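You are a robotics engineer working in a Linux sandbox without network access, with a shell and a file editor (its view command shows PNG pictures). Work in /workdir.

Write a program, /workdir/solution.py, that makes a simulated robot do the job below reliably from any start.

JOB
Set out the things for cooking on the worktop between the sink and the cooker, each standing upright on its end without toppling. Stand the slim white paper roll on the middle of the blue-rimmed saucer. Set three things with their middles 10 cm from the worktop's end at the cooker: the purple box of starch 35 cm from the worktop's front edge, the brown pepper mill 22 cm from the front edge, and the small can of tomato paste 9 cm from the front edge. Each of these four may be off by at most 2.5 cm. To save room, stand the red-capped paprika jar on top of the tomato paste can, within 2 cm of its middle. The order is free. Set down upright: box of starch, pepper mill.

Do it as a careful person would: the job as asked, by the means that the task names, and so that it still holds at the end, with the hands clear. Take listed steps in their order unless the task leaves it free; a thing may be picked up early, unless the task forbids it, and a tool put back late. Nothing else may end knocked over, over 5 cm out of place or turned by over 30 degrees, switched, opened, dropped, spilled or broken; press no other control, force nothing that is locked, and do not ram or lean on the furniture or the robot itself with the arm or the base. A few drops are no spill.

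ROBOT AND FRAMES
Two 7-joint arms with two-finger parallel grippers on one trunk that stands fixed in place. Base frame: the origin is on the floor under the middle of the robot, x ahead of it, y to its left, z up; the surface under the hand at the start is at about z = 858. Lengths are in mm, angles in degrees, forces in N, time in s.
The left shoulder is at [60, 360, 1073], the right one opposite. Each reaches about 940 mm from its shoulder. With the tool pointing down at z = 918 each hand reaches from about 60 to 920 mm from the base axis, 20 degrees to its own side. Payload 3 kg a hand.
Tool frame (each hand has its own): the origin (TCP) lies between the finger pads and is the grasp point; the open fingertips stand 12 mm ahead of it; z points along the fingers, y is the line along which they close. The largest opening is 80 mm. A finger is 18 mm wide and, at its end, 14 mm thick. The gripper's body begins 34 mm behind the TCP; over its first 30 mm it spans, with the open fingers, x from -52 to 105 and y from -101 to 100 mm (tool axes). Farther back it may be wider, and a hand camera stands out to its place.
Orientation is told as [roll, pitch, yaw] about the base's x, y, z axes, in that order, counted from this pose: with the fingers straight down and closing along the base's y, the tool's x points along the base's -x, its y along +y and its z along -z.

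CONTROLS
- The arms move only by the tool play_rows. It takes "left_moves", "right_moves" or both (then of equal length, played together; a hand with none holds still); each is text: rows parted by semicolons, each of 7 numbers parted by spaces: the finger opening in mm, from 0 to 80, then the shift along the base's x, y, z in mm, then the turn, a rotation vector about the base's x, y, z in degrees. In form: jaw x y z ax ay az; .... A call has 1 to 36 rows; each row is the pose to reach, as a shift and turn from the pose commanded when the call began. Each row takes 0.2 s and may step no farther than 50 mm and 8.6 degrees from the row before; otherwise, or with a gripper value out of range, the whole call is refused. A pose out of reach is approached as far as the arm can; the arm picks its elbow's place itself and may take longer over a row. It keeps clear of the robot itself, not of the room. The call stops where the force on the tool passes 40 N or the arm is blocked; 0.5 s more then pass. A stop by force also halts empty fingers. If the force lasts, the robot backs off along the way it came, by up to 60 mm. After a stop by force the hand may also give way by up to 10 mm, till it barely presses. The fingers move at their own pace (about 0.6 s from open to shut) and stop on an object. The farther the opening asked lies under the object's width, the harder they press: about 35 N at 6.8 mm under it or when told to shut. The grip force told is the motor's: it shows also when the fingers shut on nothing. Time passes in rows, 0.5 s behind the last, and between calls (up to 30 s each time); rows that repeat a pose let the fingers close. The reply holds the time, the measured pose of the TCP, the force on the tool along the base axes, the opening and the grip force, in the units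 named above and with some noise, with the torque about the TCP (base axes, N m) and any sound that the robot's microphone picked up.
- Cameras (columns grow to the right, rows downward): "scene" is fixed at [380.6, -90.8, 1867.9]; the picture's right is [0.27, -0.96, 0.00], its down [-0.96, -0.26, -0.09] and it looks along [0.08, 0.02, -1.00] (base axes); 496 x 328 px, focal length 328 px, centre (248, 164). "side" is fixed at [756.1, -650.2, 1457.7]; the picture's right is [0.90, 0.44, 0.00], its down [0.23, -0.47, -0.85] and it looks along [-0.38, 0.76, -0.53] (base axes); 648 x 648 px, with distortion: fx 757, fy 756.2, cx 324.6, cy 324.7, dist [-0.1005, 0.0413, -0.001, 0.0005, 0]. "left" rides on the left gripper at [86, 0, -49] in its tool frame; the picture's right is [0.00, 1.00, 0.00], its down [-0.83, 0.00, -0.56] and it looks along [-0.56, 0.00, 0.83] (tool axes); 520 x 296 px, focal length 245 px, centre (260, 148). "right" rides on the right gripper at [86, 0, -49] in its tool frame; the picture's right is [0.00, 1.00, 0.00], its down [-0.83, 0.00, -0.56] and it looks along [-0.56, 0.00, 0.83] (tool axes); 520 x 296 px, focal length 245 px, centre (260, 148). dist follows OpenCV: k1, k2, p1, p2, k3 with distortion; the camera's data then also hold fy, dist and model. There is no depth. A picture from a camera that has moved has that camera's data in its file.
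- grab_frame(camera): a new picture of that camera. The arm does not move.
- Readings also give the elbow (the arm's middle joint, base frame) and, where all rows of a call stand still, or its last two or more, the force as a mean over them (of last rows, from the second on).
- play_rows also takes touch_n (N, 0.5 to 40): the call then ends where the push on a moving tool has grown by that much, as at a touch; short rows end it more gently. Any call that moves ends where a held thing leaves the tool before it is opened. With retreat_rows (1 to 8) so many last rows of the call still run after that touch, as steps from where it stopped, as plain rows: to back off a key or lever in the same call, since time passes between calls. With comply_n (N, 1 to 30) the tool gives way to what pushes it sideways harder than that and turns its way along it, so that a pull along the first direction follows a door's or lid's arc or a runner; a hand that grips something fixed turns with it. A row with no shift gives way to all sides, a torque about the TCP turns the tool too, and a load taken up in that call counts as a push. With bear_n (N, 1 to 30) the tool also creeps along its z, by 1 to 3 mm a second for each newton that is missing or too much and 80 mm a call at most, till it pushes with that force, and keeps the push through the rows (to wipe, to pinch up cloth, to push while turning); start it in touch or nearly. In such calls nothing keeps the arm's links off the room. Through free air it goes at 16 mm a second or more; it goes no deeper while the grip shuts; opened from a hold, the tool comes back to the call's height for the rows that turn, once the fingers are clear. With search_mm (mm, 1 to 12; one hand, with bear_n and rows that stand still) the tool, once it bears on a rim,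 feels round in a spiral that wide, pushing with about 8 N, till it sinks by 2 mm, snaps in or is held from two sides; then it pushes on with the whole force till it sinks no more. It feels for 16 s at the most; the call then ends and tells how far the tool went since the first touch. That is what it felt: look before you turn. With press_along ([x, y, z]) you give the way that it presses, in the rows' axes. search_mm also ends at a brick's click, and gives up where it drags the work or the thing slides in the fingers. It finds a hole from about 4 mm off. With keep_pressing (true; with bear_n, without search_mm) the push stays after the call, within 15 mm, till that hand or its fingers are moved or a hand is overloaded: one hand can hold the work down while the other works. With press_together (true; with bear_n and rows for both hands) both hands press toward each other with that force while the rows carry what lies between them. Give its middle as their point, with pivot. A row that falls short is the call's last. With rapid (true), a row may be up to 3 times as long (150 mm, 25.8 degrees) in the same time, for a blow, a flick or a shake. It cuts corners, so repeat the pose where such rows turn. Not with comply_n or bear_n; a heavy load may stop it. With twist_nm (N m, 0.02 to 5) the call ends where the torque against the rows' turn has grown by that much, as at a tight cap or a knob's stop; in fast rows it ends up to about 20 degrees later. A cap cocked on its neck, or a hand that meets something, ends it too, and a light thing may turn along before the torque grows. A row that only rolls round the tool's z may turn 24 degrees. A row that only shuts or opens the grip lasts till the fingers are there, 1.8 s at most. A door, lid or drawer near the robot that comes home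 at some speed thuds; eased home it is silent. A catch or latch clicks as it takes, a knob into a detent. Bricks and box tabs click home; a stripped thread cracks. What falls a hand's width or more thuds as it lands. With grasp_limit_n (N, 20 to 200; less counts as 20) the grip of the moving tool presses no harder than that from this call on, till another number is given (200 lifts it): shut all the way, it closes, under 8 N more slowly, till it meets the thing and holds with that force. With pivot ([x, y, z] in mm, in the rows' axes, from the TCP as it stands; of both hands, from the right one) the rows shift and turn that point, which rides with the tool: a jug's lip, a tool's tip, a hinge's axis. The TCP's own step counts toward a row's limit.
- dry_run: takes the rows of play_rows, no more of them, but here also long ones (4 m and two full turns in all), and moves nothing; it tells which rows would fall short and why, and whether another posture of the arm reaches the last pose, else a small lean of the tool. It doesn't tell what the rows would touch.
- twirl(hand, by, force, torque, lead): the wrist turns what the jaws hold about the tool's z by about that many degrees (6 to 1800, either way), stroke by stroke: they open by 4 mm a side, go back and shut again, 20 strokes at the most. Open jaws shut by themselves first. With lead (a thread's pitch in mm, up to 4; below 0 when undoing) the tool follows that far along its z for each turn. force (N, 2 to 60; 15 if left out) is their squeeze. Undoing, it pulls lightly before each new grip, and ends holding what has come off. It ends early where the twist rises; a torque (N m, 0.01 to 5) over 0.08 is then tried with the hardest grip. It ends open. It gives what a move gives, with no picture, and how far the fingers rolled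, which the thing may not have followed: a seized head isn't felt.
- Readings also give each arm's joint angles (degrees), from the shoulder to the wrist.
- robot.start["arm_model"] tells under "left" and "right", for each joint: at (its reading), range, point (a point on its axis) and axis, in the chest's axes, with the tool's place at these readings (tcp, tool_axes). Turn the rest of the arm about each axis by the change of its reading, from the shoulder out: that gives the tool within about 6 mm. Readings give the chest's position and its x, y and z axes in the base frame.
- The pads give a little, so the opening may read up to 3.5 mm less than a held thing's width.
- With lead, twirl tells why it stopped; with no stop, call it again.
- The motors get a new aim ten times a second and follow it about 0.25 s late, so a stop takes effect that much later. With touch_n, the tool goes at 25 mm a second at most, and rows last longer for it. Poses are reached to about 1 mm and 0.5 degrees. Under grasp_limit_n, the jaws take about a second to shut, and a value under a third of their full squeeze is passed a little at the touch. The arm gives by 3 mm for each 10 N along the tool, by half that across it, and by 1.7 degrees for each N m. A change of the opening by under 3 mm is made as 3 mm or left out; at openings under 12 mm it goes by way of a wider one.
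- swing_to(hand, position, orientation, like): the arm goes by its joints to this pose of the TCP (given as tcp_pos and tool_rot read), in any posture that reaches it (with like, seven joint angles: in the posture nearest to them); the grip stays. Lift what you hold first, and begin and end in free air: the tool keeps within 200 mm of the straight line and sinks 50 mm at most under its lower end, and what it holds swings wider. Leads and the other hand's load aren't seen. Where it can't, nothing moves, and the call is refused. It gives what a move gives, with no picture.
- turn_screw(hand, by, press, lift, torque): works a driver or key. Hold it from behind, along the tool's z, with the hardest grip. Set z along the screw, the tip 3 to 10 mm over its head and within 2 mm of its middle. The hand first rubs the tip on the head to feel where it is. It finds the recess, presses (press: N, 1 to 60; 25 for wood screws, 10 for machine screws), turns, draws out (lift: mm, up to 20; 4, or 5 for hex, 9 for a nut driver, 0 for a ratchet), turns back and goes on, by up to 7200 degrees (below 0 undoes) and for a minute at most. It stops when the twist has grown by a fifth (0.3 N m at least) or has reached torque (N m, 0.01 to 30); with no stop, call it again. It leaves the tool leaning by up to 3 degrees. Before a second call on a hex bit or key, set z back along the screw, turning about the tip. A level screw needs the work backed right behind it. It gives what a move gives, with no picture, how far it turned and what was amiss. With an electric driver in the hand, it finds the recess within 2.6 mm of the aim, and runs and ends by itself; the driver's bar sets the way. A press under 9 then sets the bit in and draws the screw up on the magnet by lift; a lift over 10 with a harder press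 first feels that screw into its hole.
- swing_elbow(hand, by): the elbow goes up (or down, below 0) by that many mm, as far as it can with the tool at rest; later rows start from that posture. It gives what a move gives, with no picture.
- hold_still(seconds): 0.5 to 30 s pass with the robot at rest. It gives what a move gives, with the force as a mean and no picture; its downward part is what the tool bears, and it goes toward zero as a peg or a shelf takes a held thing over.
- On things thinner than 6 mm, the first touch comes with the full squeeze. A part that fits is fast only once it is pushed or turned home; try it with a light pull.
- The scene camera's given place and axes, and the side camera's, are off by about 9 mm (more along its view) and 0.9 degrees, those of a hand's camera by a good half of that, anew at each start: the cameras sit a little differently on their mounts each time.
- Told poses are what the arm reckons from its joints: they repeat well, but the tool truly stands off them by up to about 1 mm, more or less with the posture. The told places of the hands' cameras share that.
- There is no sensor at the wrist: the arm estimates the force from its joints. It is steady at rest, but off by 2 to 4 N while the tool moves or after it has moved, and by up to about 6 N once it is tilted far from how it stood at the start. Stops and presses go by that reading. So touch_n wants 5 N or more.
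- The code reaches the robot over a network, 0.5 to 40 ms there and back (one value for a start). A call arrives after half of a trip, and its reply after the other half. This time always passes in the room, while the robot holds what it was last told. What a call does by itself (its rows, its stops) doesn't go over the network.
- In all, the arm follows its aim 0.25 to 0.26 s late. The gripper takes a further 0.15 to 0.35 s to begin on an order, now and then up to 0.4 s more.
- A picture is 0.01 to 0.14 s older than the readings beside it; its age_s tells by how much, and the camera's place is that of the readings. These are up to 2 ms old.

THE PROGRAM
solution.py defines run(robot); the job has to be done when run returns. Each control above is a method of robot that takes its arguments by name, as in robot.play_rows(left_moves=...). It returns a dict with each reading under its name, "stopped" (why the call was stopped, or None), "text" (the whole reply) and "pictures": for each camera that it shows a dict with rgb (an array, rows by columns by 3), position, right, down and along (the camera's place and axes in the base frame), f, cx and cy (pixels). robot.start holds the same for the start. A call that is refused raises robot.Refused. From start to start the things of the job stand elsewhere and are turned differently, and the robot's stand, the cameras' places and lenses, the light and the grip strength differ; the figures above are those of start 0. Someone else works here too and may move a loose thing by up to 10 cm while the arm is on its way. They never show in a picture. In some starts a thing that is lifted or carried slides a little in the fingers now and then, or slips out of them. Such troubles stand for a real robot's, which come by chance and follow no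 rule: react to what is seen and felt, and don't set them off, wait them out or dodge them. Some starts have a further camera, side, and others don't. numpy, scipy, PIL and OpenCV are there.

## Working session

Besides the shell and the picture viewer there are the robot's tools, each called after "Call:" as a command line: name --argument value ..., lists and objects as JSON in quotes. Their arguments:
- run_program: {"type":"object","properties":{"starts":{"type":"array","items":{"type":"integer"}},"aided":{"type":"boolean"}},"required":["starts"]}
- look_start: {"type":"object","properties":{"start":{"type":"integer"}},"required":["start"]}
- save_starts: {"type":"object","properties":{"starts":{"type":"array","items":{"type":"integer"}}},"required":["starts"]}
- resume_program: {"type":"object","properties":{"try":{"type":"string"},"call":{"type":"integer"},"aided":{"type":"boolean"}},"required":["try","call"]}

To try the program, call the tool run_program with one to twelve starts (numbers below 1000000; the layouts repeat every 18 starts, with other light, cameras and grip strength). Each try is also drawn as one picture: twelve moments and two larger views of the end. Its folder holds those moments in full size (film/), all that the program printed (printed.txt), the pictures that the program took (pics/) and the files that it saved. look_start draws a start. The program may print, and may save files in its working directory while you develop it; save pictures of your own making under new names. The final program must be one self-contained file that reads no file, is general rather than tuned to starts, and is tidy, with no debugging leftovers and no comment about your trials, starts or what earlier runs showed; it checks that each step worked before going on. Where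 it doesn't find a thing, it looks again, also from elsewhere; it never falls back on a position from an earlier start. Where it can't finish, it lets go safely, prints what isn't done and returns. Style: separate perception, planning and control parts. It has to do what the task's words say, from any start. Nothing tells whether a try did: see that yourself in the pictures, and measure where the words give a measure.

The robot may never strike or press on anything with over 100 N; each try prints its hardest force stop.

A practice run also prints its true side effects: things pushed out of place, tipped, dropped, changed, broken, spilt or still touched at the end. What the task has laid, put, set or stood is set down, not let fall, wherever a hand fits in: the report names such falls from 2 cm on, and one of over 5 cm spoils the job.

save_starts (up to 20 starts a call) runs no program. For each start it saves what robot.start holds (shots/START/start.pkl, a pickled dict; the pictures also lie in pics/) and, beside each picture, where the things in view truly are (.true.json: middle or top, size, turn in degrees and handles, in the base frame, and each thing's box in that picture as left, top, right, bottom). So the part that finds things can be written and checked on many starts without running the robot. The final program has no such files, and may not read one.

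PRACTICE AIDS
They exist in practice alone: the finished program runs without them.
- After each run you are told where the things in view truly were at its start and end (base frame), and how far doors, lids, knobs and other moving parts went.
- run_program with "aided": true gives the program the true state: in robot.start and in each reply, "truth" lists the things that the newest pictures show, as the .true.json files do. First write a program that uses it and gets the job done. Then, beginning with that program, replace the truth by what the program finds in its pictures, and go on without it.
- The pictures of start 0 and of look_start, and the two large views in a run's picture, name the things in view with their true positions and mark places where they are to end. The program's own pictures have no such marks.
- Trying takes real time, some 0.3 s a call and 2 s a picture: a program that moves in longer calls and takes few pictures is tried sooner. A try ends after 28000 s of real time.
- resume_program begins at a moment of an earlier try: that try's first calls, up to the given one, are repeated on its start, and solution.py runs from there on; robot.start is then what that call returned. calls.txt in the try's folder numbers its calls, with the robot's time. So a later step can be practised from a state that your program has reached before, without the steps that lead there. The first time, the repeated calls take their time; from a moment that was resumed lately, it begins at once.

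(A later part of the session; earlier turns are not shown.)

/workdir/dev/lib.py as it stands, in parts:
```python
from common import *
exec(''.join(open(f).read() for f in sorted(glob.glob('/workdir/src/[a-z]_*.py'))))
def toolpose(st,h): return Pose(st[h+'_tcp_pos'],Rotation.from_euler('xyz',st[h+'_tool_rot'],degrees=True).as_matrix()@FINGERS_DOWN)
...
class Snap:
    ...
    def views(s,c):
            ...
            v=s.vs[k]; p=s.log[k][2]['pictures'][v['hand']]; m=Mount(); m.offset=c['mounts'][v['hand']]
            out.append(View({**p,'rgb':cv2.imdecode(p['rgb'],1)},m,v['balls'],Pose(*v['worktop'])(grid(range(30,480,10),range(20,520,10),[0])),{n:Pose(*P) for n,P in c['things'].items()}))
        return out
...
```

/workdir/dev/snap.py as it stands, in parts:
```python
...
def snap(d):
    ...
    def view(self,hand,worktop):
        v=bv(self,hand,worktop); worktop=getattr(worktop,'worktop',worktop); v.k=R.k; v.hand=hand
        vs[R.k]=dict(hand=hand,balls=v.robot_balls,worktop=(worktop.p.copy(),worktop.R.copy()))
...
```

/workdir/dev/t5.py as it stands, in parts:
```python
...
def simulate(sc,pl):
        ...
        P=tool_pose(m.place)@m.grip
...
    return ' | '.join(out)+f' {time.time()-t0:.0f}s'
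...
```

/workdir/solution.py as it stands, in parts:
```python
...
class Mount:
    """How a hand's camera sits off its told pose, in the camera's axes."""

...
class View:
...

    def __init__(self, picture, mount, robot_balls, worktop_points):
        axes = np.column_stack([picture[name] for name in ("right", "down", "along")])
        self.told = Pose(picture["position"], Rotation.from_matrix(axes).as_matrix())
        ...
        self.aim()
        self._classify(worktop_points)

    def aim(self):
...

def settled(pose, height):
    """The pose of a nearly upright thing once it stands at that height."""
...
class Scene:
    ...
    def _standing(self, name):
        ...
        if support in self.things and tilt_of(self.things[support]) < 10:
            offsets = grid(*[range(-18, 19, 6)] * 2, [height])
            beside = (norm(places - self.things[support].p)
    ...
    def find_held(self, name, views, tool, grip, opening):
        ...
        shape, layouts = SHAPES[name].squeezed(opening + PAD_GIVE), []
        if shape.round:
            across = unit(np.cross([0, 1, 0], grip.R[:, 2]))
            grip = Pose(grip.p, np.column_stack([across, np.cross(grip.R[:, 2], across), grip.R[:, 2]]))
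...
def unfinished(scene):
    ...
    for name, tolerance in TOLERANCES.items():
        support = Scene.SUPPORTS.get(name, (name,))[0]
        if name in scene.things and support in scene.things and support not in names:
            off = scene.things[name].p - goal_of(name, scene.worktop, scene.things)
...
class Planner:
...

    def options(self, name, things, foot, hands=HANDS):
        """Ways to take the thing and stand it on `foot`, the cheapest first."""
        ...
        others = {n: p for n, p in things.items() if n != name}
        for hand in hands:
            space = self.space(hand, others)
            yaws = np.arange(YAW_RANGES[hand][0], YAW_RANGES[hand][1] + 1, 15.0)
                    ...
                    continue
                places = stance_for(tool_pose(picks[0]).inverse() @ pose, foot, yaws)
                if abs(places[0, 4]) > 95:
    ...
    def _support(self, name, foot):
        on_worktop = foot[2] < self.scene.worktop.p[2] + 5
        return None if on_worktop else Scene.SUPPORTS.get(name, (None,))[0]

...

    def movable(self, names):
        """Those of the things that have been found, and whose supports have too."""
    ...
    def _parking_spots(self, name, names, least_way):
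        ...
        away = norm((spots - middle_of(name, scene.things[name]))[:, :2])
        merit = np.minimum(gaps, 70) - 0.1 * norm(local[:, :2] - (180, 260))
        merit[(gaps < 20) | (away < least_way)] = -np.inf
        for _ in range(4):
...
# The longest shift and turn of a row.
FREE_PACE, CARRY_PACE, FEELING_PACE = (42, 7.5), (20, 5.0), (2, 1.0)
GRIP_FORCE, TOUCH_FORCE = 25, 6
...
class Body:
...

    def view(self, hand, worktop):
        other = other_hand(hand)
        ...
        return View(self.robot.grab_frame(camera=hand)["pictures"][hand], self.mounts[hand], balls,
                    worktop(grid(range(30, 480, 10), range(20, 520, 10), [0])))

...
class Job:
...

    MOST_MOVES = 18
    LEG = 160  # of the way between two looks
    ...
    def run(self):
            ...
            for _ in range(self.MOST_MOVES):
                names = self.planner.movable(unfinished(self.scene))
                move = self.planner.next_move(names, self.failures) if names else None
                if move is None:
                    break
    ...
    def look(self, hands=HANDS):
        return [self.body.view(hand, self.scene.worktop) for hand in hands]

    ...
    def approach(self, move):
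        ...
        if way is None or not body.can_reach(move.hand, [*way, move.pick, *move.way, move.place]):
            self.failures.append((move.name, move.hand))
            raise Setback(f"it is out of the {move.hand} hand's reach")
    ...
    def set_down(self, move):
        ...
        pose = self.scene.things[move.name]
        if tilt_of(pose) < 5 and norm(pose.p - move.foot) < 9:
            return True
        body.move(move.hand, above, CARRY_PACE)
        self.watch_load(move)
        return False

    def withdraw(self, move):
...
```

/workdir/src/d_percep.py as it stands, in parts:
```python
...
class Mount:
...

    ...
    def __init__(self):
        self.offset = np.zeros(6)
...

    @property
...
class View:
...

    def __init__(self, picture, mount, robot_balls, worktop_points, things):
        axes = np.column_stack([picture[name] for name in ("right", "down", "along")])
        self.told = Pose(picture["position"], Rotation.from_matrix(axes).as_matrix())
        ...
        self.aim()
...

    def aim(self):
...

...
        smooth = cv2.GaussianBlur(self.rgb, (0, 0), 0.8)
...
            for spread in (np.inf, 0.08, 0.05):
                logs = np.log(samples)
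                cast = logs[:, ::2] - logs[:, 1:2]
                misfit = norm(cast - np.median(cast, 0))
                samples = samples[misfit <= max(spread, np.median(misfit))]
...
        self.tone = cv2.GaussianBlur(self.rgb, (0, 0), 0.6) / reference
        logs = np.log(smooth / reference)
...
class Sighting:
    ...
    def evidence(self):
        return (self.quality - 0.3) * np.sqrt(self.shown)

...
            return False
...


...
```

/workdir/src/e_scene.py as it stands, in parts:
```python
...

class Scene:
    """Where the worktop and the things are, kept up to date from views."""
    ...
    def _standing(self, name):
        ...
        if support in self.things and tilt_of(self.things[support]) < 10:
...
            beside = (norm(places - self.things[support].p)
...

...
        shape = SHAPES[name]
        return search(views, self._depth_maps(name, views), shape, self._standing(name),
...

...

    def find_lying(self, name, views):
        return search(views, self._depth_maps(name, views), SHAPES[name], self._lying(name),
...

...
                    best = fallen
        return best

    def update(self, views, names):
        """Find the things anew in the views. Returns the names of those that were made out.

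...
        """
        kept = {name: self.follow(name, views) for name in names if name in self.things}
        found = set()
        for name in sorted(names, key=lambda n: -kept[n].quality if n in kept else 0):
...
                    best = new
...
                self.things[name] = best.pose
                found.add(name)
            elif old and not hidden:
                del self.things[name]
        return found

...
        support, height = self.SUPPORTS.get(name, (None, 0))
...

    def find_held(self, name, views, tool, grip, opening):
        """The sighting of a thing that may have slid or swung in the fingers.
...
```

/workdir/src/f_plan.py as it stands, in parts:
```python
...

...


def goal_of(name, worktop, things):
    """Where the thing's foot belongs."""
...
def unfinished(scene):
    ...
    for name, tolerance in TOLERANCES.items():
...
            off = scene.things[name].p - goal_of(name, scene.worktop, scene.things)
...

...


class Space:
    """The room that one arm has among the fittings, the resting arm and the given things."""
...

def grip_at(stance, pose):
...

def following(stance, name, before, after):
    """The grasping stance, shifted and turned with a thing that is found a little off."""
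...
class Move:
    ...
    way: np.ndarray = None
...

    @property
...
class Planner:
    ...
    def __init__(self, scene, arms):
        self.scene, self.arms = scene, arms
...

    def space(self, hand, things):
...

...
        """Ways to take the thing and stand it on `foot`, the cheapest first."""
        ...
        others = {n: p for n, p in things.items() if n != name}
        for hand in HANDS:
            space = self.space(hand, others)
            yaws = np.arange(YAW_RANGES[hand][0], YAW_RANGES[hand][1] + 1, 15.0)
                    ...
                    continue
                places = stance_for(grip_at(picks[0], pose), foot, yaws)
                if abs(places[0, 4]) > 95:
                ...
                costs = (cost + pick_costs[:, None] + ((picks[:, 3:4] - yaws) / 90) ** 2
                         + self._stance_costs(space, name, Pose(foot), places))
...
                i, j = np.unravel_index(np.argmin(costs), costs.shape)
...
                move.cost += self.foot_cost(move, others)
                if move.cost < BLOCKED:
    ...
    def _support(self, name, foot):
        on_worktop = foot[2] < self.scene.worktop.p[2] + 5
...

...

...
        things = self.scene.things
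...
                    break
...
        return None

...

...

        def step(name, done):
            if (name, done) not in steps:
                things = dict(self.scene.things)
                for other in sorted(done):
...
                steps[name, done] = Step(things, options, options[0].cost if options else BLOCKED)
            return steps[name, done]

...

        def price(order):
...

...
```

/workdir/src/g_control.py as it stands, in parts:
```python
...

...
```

```bash
cd /workdir/dev; export OMP_NUM_THREADS=1; grep -n "class Step" -A8 ../src/f_plan.py | head -3; python - <<'EOF'
from sub import sub
import re
def between(f,a,b,new):
    p='/workdir/src/'+f; s=open(p).read(); i=s.index(a); j=s.index(b,i) if b else len(s); open(p,'w').write(s[:i]+new+s[j:])
# --- colour reference
sub('d_percep.py','''    """How a hand's camera sits off its told pose, in the camera's axes."""''','''    """How a hand's camera sits off its told pose (in its axes), and how it shows the worktop."""''')
sub('d_percep.py','''        self.offset = np.zeros(6)
''','''        self.offset = np.zeros(6)
        self.reference = None
''')
sub('d_percep.py','robot_balls, worktop_points):\n        axes','robot_balls, worktop_points, things):\n        axes')
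sub('d_percep.py','        self._classify(worktop_points)\n','        self._classify(*self.lookup(worktop_points, self.depth_map(things)))\n')
between('d_percep.py','    def _classify','        self.tone =','''    def _classify(self, rows, columns, seen):
        """Rate each pixel's colour against that of the bare worktop at the given pixels."""
        smooth = cv2.GaussianBlur(self.rgb, (0, 0), 0.8)
        patches = len(set(zip(rows[seen] // 10, columns[seen] // 10)))
        if patches > 120 or self.mount.reference is None:
            samples = smooth[rows[seen], columns[seen]] if patches > 20 else smooth.reshape(-1, 3)
            for spread in (np.inf, 0.08, 0.05):
                logs = np.log(samples)
                cast = logs[:, ::2] - logs[:, 1:2]
                misfit = norm(cast - np.median(cast, 0))
                samples = samples[misfit <= max(spread, np.median(misfit))]
            self.mount.reference = np.median(samples, 0)
        reference = self.mount.reference
''')
sub('g_control.py','def view(self, hand, worktop):','def view(self, hand, scene):')
sub('g_control.py','worktop(grid(range(30, 480, 10), range(20, 520, 10), [0])))','scene.worktop(grid(range(30, 480, 10), range(20, 520, 10), [0])), scene.things)')
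sub('h_job.py','self.body.view(hand, self.scene.worktop)','self.body.view(hand, self.scene)')
# --- belief update
between('e_scene.py','def settled(','class Scene:','')
sub('e_scene.py','offsets = grid(*[range(-18, 19, 6)] * 2, [height])','offsets = grid(*[range(-24, 25, 6)] * 2, [height])')
between('e_scene.py','    def find_standing','    def find_lying','''    def find_standing(self, name, views, tries=3):
        shape = SHAPES[name]
        return search(views, self._depth_maps(name, views), shape, self._standing(name),
                      freedom_of((8, 8, 0), (0, 0, 0 if shape.round else 8)), tries)

    def find_leaning(self, name, views, upright):
        """The sighting of a thing that stands askew near the given pose."""
        shape, maps = SHAPES[name], self._depth_maps(name, views)
        freedom = freedom_of((8, 8, 4), (5, 5, 0 if shape.round else 5))
        return judge(views, maps, shape, refine(views, maps, shape, upright, freedom, (16, 8, 4, 2)))

''')
between('e_scene.py','    def update','    def find_held','''    def find_anywhere(self, name, views, thorough):
        best = self.find_standing(name, views, 7 if thorough else 3)
        if thorough and best.quality < 0.64 and name != "saucer":
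            for fallen in self.find_leaning(name, views, best.pose), self.find_lying(name, views):
                if fallen.evidence > best.evidence + 0.08 and fallen.quality > best.quality + 0.08:
                    best = fallen
        return best

    def update(self, views, names):
        """Find the things anew in the views. Returns the names of those that were made out.

        A thing keeps its pose while it is hidden, or unless another pose fits clearly better.
        One that is gone from its place and shows nowhere else is dropped from `things`.
        """
        kept = {name: self.follow(name, views) for name in names if name in self.things}
        found = set()
        for name in sorted(names, key=lambda n: -kept[n].quality if n in kept else 0):
            old = best = kept.get(name)
            hidden = old is not None and old.shown < 0.45
            if old is None or hidden or old.quality < 0.78:
                new = self.find_anywhere(name, views, old is None or not hidden and old.quality < 0.6)
                if new.sure and (old is None or new.beats(old)):
                    best = new
            if best and best.plausible:
                self.things[name] = best.pose
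                found.add(name)
            elif old and not hidden:
                del self.things[name]
        return found

    def settle(self, name, pose):
        """Note that a thing let go at that pose stands upright on what is under it."""
        support, height = self.SUPPORTS.get(name, (None, 0))
        borne = support in self.things and norm((pose.p - self.things[support].p)[:2]) < 25
        self.things[name] = Pose(np.r_[pose.p[:2], self.worktop.p[2] + height * borne],
                                 turn((heading_of(pose.R[:, 1]) - 90) * UP))

''')
sub('d_percep.py','''        return (self.quality - 0.3) * np.sqrt(self.shown)
''','''        return (self.quality - 0.3) * np.sqrt(self.shown)

    def beats(self, other):
        """Whether it is so much better that the other, earlier one must be given up."""
        if other.shown < 0.45 and (self.quality < 0.72 or self.shown < 0.8):
            return False
        return self.quality > other.quality + 0.11 and self.evidence > other.evidence + 0.08
''')
between('e_scene.py','        if shape.round:\n            across','        slides','')
# --- grips as the fingers leave them
sub('f_plan.py','''def following(''','''def grip_at(stance, name, pose):
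    """The thing's pose in the tool's frame once the fingers have centred and squared it."""
    grip = tool_pose(stance).inverse() @ pose
    axis, across = unit(grip.R[:, 2] * [1, 0, 1]), np.array([0.0, 1.0, 0.0])
    axes = np.column_stack([np.cross(across, axis), across, axis])
    grasped = (0, 0, -grip.p @ grip.R[:, 2])
    return Pose(grip(grasped) * [1, 0, 1] - axes @ grasped, axes)


def following(''')
sub('f_plan.py','stance_for(tool_pose(picks[0]).inverse() @ pose, foot, yaws)','stance_for(grip_at(picks[0], pose), foot, yaws)')
sub('f_plan.py','def grip_at(stance, name, pose)','def grip_at(stance, pose)')
sub('f_plan.py','''                         + self._stance_costs(space, name, Pose(foot), places))
                i, j = np.unravel_index(np.argmin(costs), costs.shape)
                grip = tool_pose(picks[i]).inverse() @ pose
                move = Move(name, hand, picks[i], grip, foot, yaws[j], costs[i, j])
''','''                         + self._stance_costs(space, name, Pose(foot), places))
                for failed in self.failures:
                    if (failed.name, failed.hand) == (name, hand):
                        costs += likeness(picks, failed.pick)[:, None] + likeness(places, failed.place)
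                i, j = np.unravel_index(np.argmin(costs), costs.shape)
                move = Move(name, hand, picks[i], grip_at(picks[i], pose), foot, yaws[j], costs[i, j])
''')
sub('f_plan.py','''class Space:''','''def likeness(stances, failed):
    """The cost of stances for being like one that has not worked."""
    return 15 * np.exp(-norm((stances - failed) / (60, 60, 60, 40, 15)) ** 2)


class Space:''')
sub('f_plan.py','''        self.scene, self.arms = scene, arms
''','''        self.scene, self.arms = scene, arms
        self.failures = []  # moves that have not worked
        self.waiting = {}  # parked thing: the thing that it has made room for
        self.relayed = set()  # things that were parked to be taken anew
''')
sub('f_plan.py','def options(self, name, things, foot, hands=HANDS):','def options(self, name, things, foot):')
sub('f_plan.py','        for hand in hands:\n            space','        for hand in HANDS:\n            space')
between('f_plan.py','    def movable(','    def _parking_spots','''    def next_move(self, names):
        """The next move for the named things, or None if nothing can be done for them."""
        things = self.scene.things
        names = [name for name in names if {name, support_of(name)} <= {*things, None}]
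        self.waiting = {name: cause for name, cause in self.waiting.items() if cause in names}
        while names:
            ready = [name for name in names if not {name, support_of(name)} & set(self.waiting)]
            order, moves = self._best_order(ready or names)
            for name in [name for name, move in zip(order, moves) if move is None]:
                if support_of(name) not in names and not self._direct_move(name, things):
                    moves[0] = self._make_room(name, names) or moves[0]
                    break
            if moves[0]:
                return moves[0]
            names = [name for name in names if order[0] not in (name, support_of(name))]
            self.waiting = {name: cause for name, cause in self.waiting.items() if cause in names}
        return None

    def _direct_move(self, name, things):
        return self._routed(self.options(name, things, goal_of(name, self.scene.worktop, things)), things)

    def _best_order(self, names):
        """The cheapest order, and its moves; None stands for a thing that is stuck by then."""
        worktop, steps = self.scene.worktop, {}

        def step(name, done):
            if (name, done) not in steps:
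                things = dict(self.scene.things)
                for other in sorted(done):
                    things[other] = Pose(goal_of(other, worktop, things), worktop.R)
                options = self.options(name, things, goal_of(name, worktop, things))
                steps[name, done] = Step(things, options, options[0].cost if options else BLOCKED)
            return steps[name, done]

        def chain(order):
            return [step(name, frozenset(order[:k])) for k, name in enumerate(order)]

        def price(order):
            """Stuck things, and the delicate stack, are better left till late."""
            costs = [s.cost * (len(order) - k if s.cost >= BLOCKED else 1)
                     for k, s in enumerate(chain(order))]
            return sum(costs) - (order.index("jar") if "jar" in order else 0)

        orders = [order for order in itertools.permutations(names)
                  if not any(support_of(name) in order[k:] for k, name in enumerate(order))]
        while True:
            order = min(orders, key=price)
            unrouted = next((s for s in chain(order) if s.options), None)
            if unrouted is None:
                return order, [s.move for s in chain(order)]
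            unrouted.move, unrouted.options = self._routed(unrouted.options, unrouted.things), []
            unrouted.cost = unrouted.move.cost if unrouted.move else BLOCKED

    def _parking_move(self, name, things, names):
        for foot in self._parking_spots(name, names, 90 if tilt_of(things[name]) < 25 else 0):
            move = self._routed(self.options(name, things, foot), things)
            if move:
                return replace(move, final=False)
        return None

    def _make_room(self, stuck, names):
        """Park the fewest things that keep the stuck one from its goal, or that one itself."""
        things = self.scene.things
        goal, fallen = goal_of(stuck, self.scene.worktop, things), tilt_of(things[stuck]) >= 25
        if fallen and (move := self._parking_move(stuck, things, names)):
            return move
        places = np.array([goal + 20 * UP, middle_of(stuck, things[stuck])])
        gaps = {name: SHAPES[name].distance(things[name].local(places)).min()
                for name in TOLERANCES if name in things and name not in (stuck, support_of(stuck))}
        near = [name for name in sorted(gaps, key=gaps.get) if gaps[name] < 170]
        for group in itertools.chain(*[itertools.combinations(near, k) for k in (1, 2, 3)]):
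            rest = {name: pose for name, pose in things.items() if name not in group}
            if self._direct_move(stuck, rest) or fallen and self._parking_move(stuck, rest, names):
                for name in group:
                    if move := self._parking_move(name, things, names):
                        self.waiting[name] = stuck
                        return move
        if not fallen and stuck not in self.relayed:
            self.relayed.add(stuck)
            return self._parking_move(stuck, things, names)
        return None

''')
sub('f_plan.py','''def goal_of(''','''def support_of(name):
    """The thing that it is to stand on, or None."""
    return Scene.SUPPORTS.get(name, (None,))[0]


def goal_of(''')
sub('f_plan.py','''        support = Scene.SUPPORTS.get(name, (name,))[0]
        if name in scene.things and support in scene.things and support not in names:''','''        if {name, support_of(name)} <= {*scene.things, None} and support_of(name) not in names:''')
sub('f_plan.py','return None if on_worktop else Scene.SUPPORTS.get(name, (None,))[0]','return None if on_worktop else support_of(name)')
sub('f_plan.py','''        merit = np.minimum(gaps, 70) - 0.1 * norm(local[:, :2] - (180, 260))
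''','''        merit = np.minimum(gaps, 90) - 0.1 * norm(local[:, :2] - (180, 260))
''')
# --- job
sub('h_job.py','        self.failures = []\n','')
sub('h_job.py','MOST_MOVES = 18','MOST_MOVES = 30')
sub('h_job.py','''                names = self.planner.movable(unfinished(self.scene))
                move = self.planner.next_move(names, self.failures) if names else None
''','''                move = self.planner.next_move(unfinished(self.scene))
''')
sub('h_job.py','self.failures.append((move.name, move.hand))','planner.failures.append(move)')
sub('h_job.py','''(5, 1)):
''','''(5, 1)):
            planner.failures.append(move)
''')
sub('h_job.py','''        body.shut(move.hand)
''','''        move.grip = grip_at(body.stance(move.hand), self.scene.things[move.name])
        body.shut(move.hand)
''')
between('h_job.py','    def withdraw','def run(robot)','''    def let_go(self, move):
        """Open the fingers, but only once what they hold rests on something."""
        body, scene, hand = self.body, self.scene, move.hand
        if body.grips(hand, SHAPES[move.name].grip_width) and not move.grounded:
            lowest = (body.tool(hand) @ move.grip)(SHAPES[move.name].corners)[:, 2].min()
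            body.feel(hand, raised(body.stance(hand), scene.worktop.p[2] - lowest - 7))
        scene.settle(move.name, body.tool(hand) @ move.grip)
        body.release(hand)

    def withdraw(self, move):
        """Let go, rise clear of the thing and take the hand to rest."""
        body, scene, hand = self.body, self.scene, move.hand
        if body.jaws[hand] < OPEN:
            self.let_go(move)
        above = self.planner.hover(move.name, scene.things[move.name], body.stance(hand))
        if above[2] > body.stance(hand)[2]:
            body.move(hand, above, CARRY_PACE)
            self.watch(SHAPES, self.look())
        rest = own_stance(scene.worktop, hand, REST)
        for corner in self.planner.free_route(hand, body.stance(hand), rest).corners()[1:]:
            body.move(hand, corner)


''')
sub('h_job.py','''        if tilt_of(pose) < 5 and norm(pose.p - move.foot) < 9:
            return True
        body.move(move.hand, above, CARRY_PACE)
        self.watch_load(move)
        return False
''','''        move.grounded = tilt_of(pose) < 5 and norm(pose.p - move.foot) < 9
        if not move.grounded:
            body.move(move.hand, raised(body.stance(move.hand), CARRY_HEIGHT), CARRY_PACE)
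            self.watch_load(move)
        return move.grounded
''')
sub('f_plan.py','''    final: bool = True
''','''    final: bool = True  # to its goal, not just out of the way
    grounded: bool = False  # it has been set down there
''')
sub('g_control.py','(42, 7.5), (20, 5.0), (2, 1.0)','(42, 7.5), (15, 4.0), (2, 1.0)')
# --- dev tools
s=open('lib.py').read().replace("range(20,520,10),[0]))))","range(20,520,10),[0])),{n:Pose(*P) for n,P in c['things'].items()}))"); open('lib.py','w').write(s)
s=open('snap.py').read().replace("v=bv(self,hand,worktop); v.k","v=bv(self,hand,worktop); worktop=getattr(worktop,'worktop',worktop); v.k"); open('snap.py','w').write(s)
s=open('t5.py').read().replace("sc.things[m.name]=Pose(P.p,turn(heading_of(P.R[:,0])*UP))","sc.settle(m.name,P)"); open('t5.py','w').write(s)
EOF
cat > t12.py <<'EOF'
from t5 import *
sc,pl=setup(2)
for n in ('box','can','roll'): sc.things[n]=Pose(goal_of(n,sc.worktop,sc.things))
sc.things['jar']=Pose(goal_of('jar',sc.worktop,sc.things))
R=turn([0,0,206])@turn([0,90,0]); sc.things['mill']=Pose(np.array([506,-212,894])-R[:,2]*90,R)
print(simulate(sc,pl))
EOF
(python t12.py & python t5.py 2 11; wait); ./build.sh dev
```

```text
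475:class Step:
476-    """One thing's turn in an order: the layout then, and what is known of its cost."""
477-
jar(park) r y15>15 l0 c5 h95 r25 | can(park) r y-60>-15 l0 c39 h25 r-4 | mill r y26>-105 l0>-90 c15 h25 r9 | can r y15>15 l0 c0 h25 r35 | jar l y-15>-15 l0 c6 h95 r17 4s
2 can r y15>15 l0 c-0 h25 r35 | box r y0>30 l0 c3 h25 r15 | mill l y-15>-15 l8 c1 h25 r26 | roll r y15>15 l16 c5 h47 r18 | jar r y0>0 l0 c6 h95 r15 23s
11 roll r y15>15 l0 c3 h47 r21 | box r y180>75 l0 c9 h25 r15 | can l y-30>-30 l0 c0 h25 r35 | jar r y15>15 l0 c5 h95 r21 | mill l y-15>-30 l0 c3 h25 r15 20s
1786 lines
```

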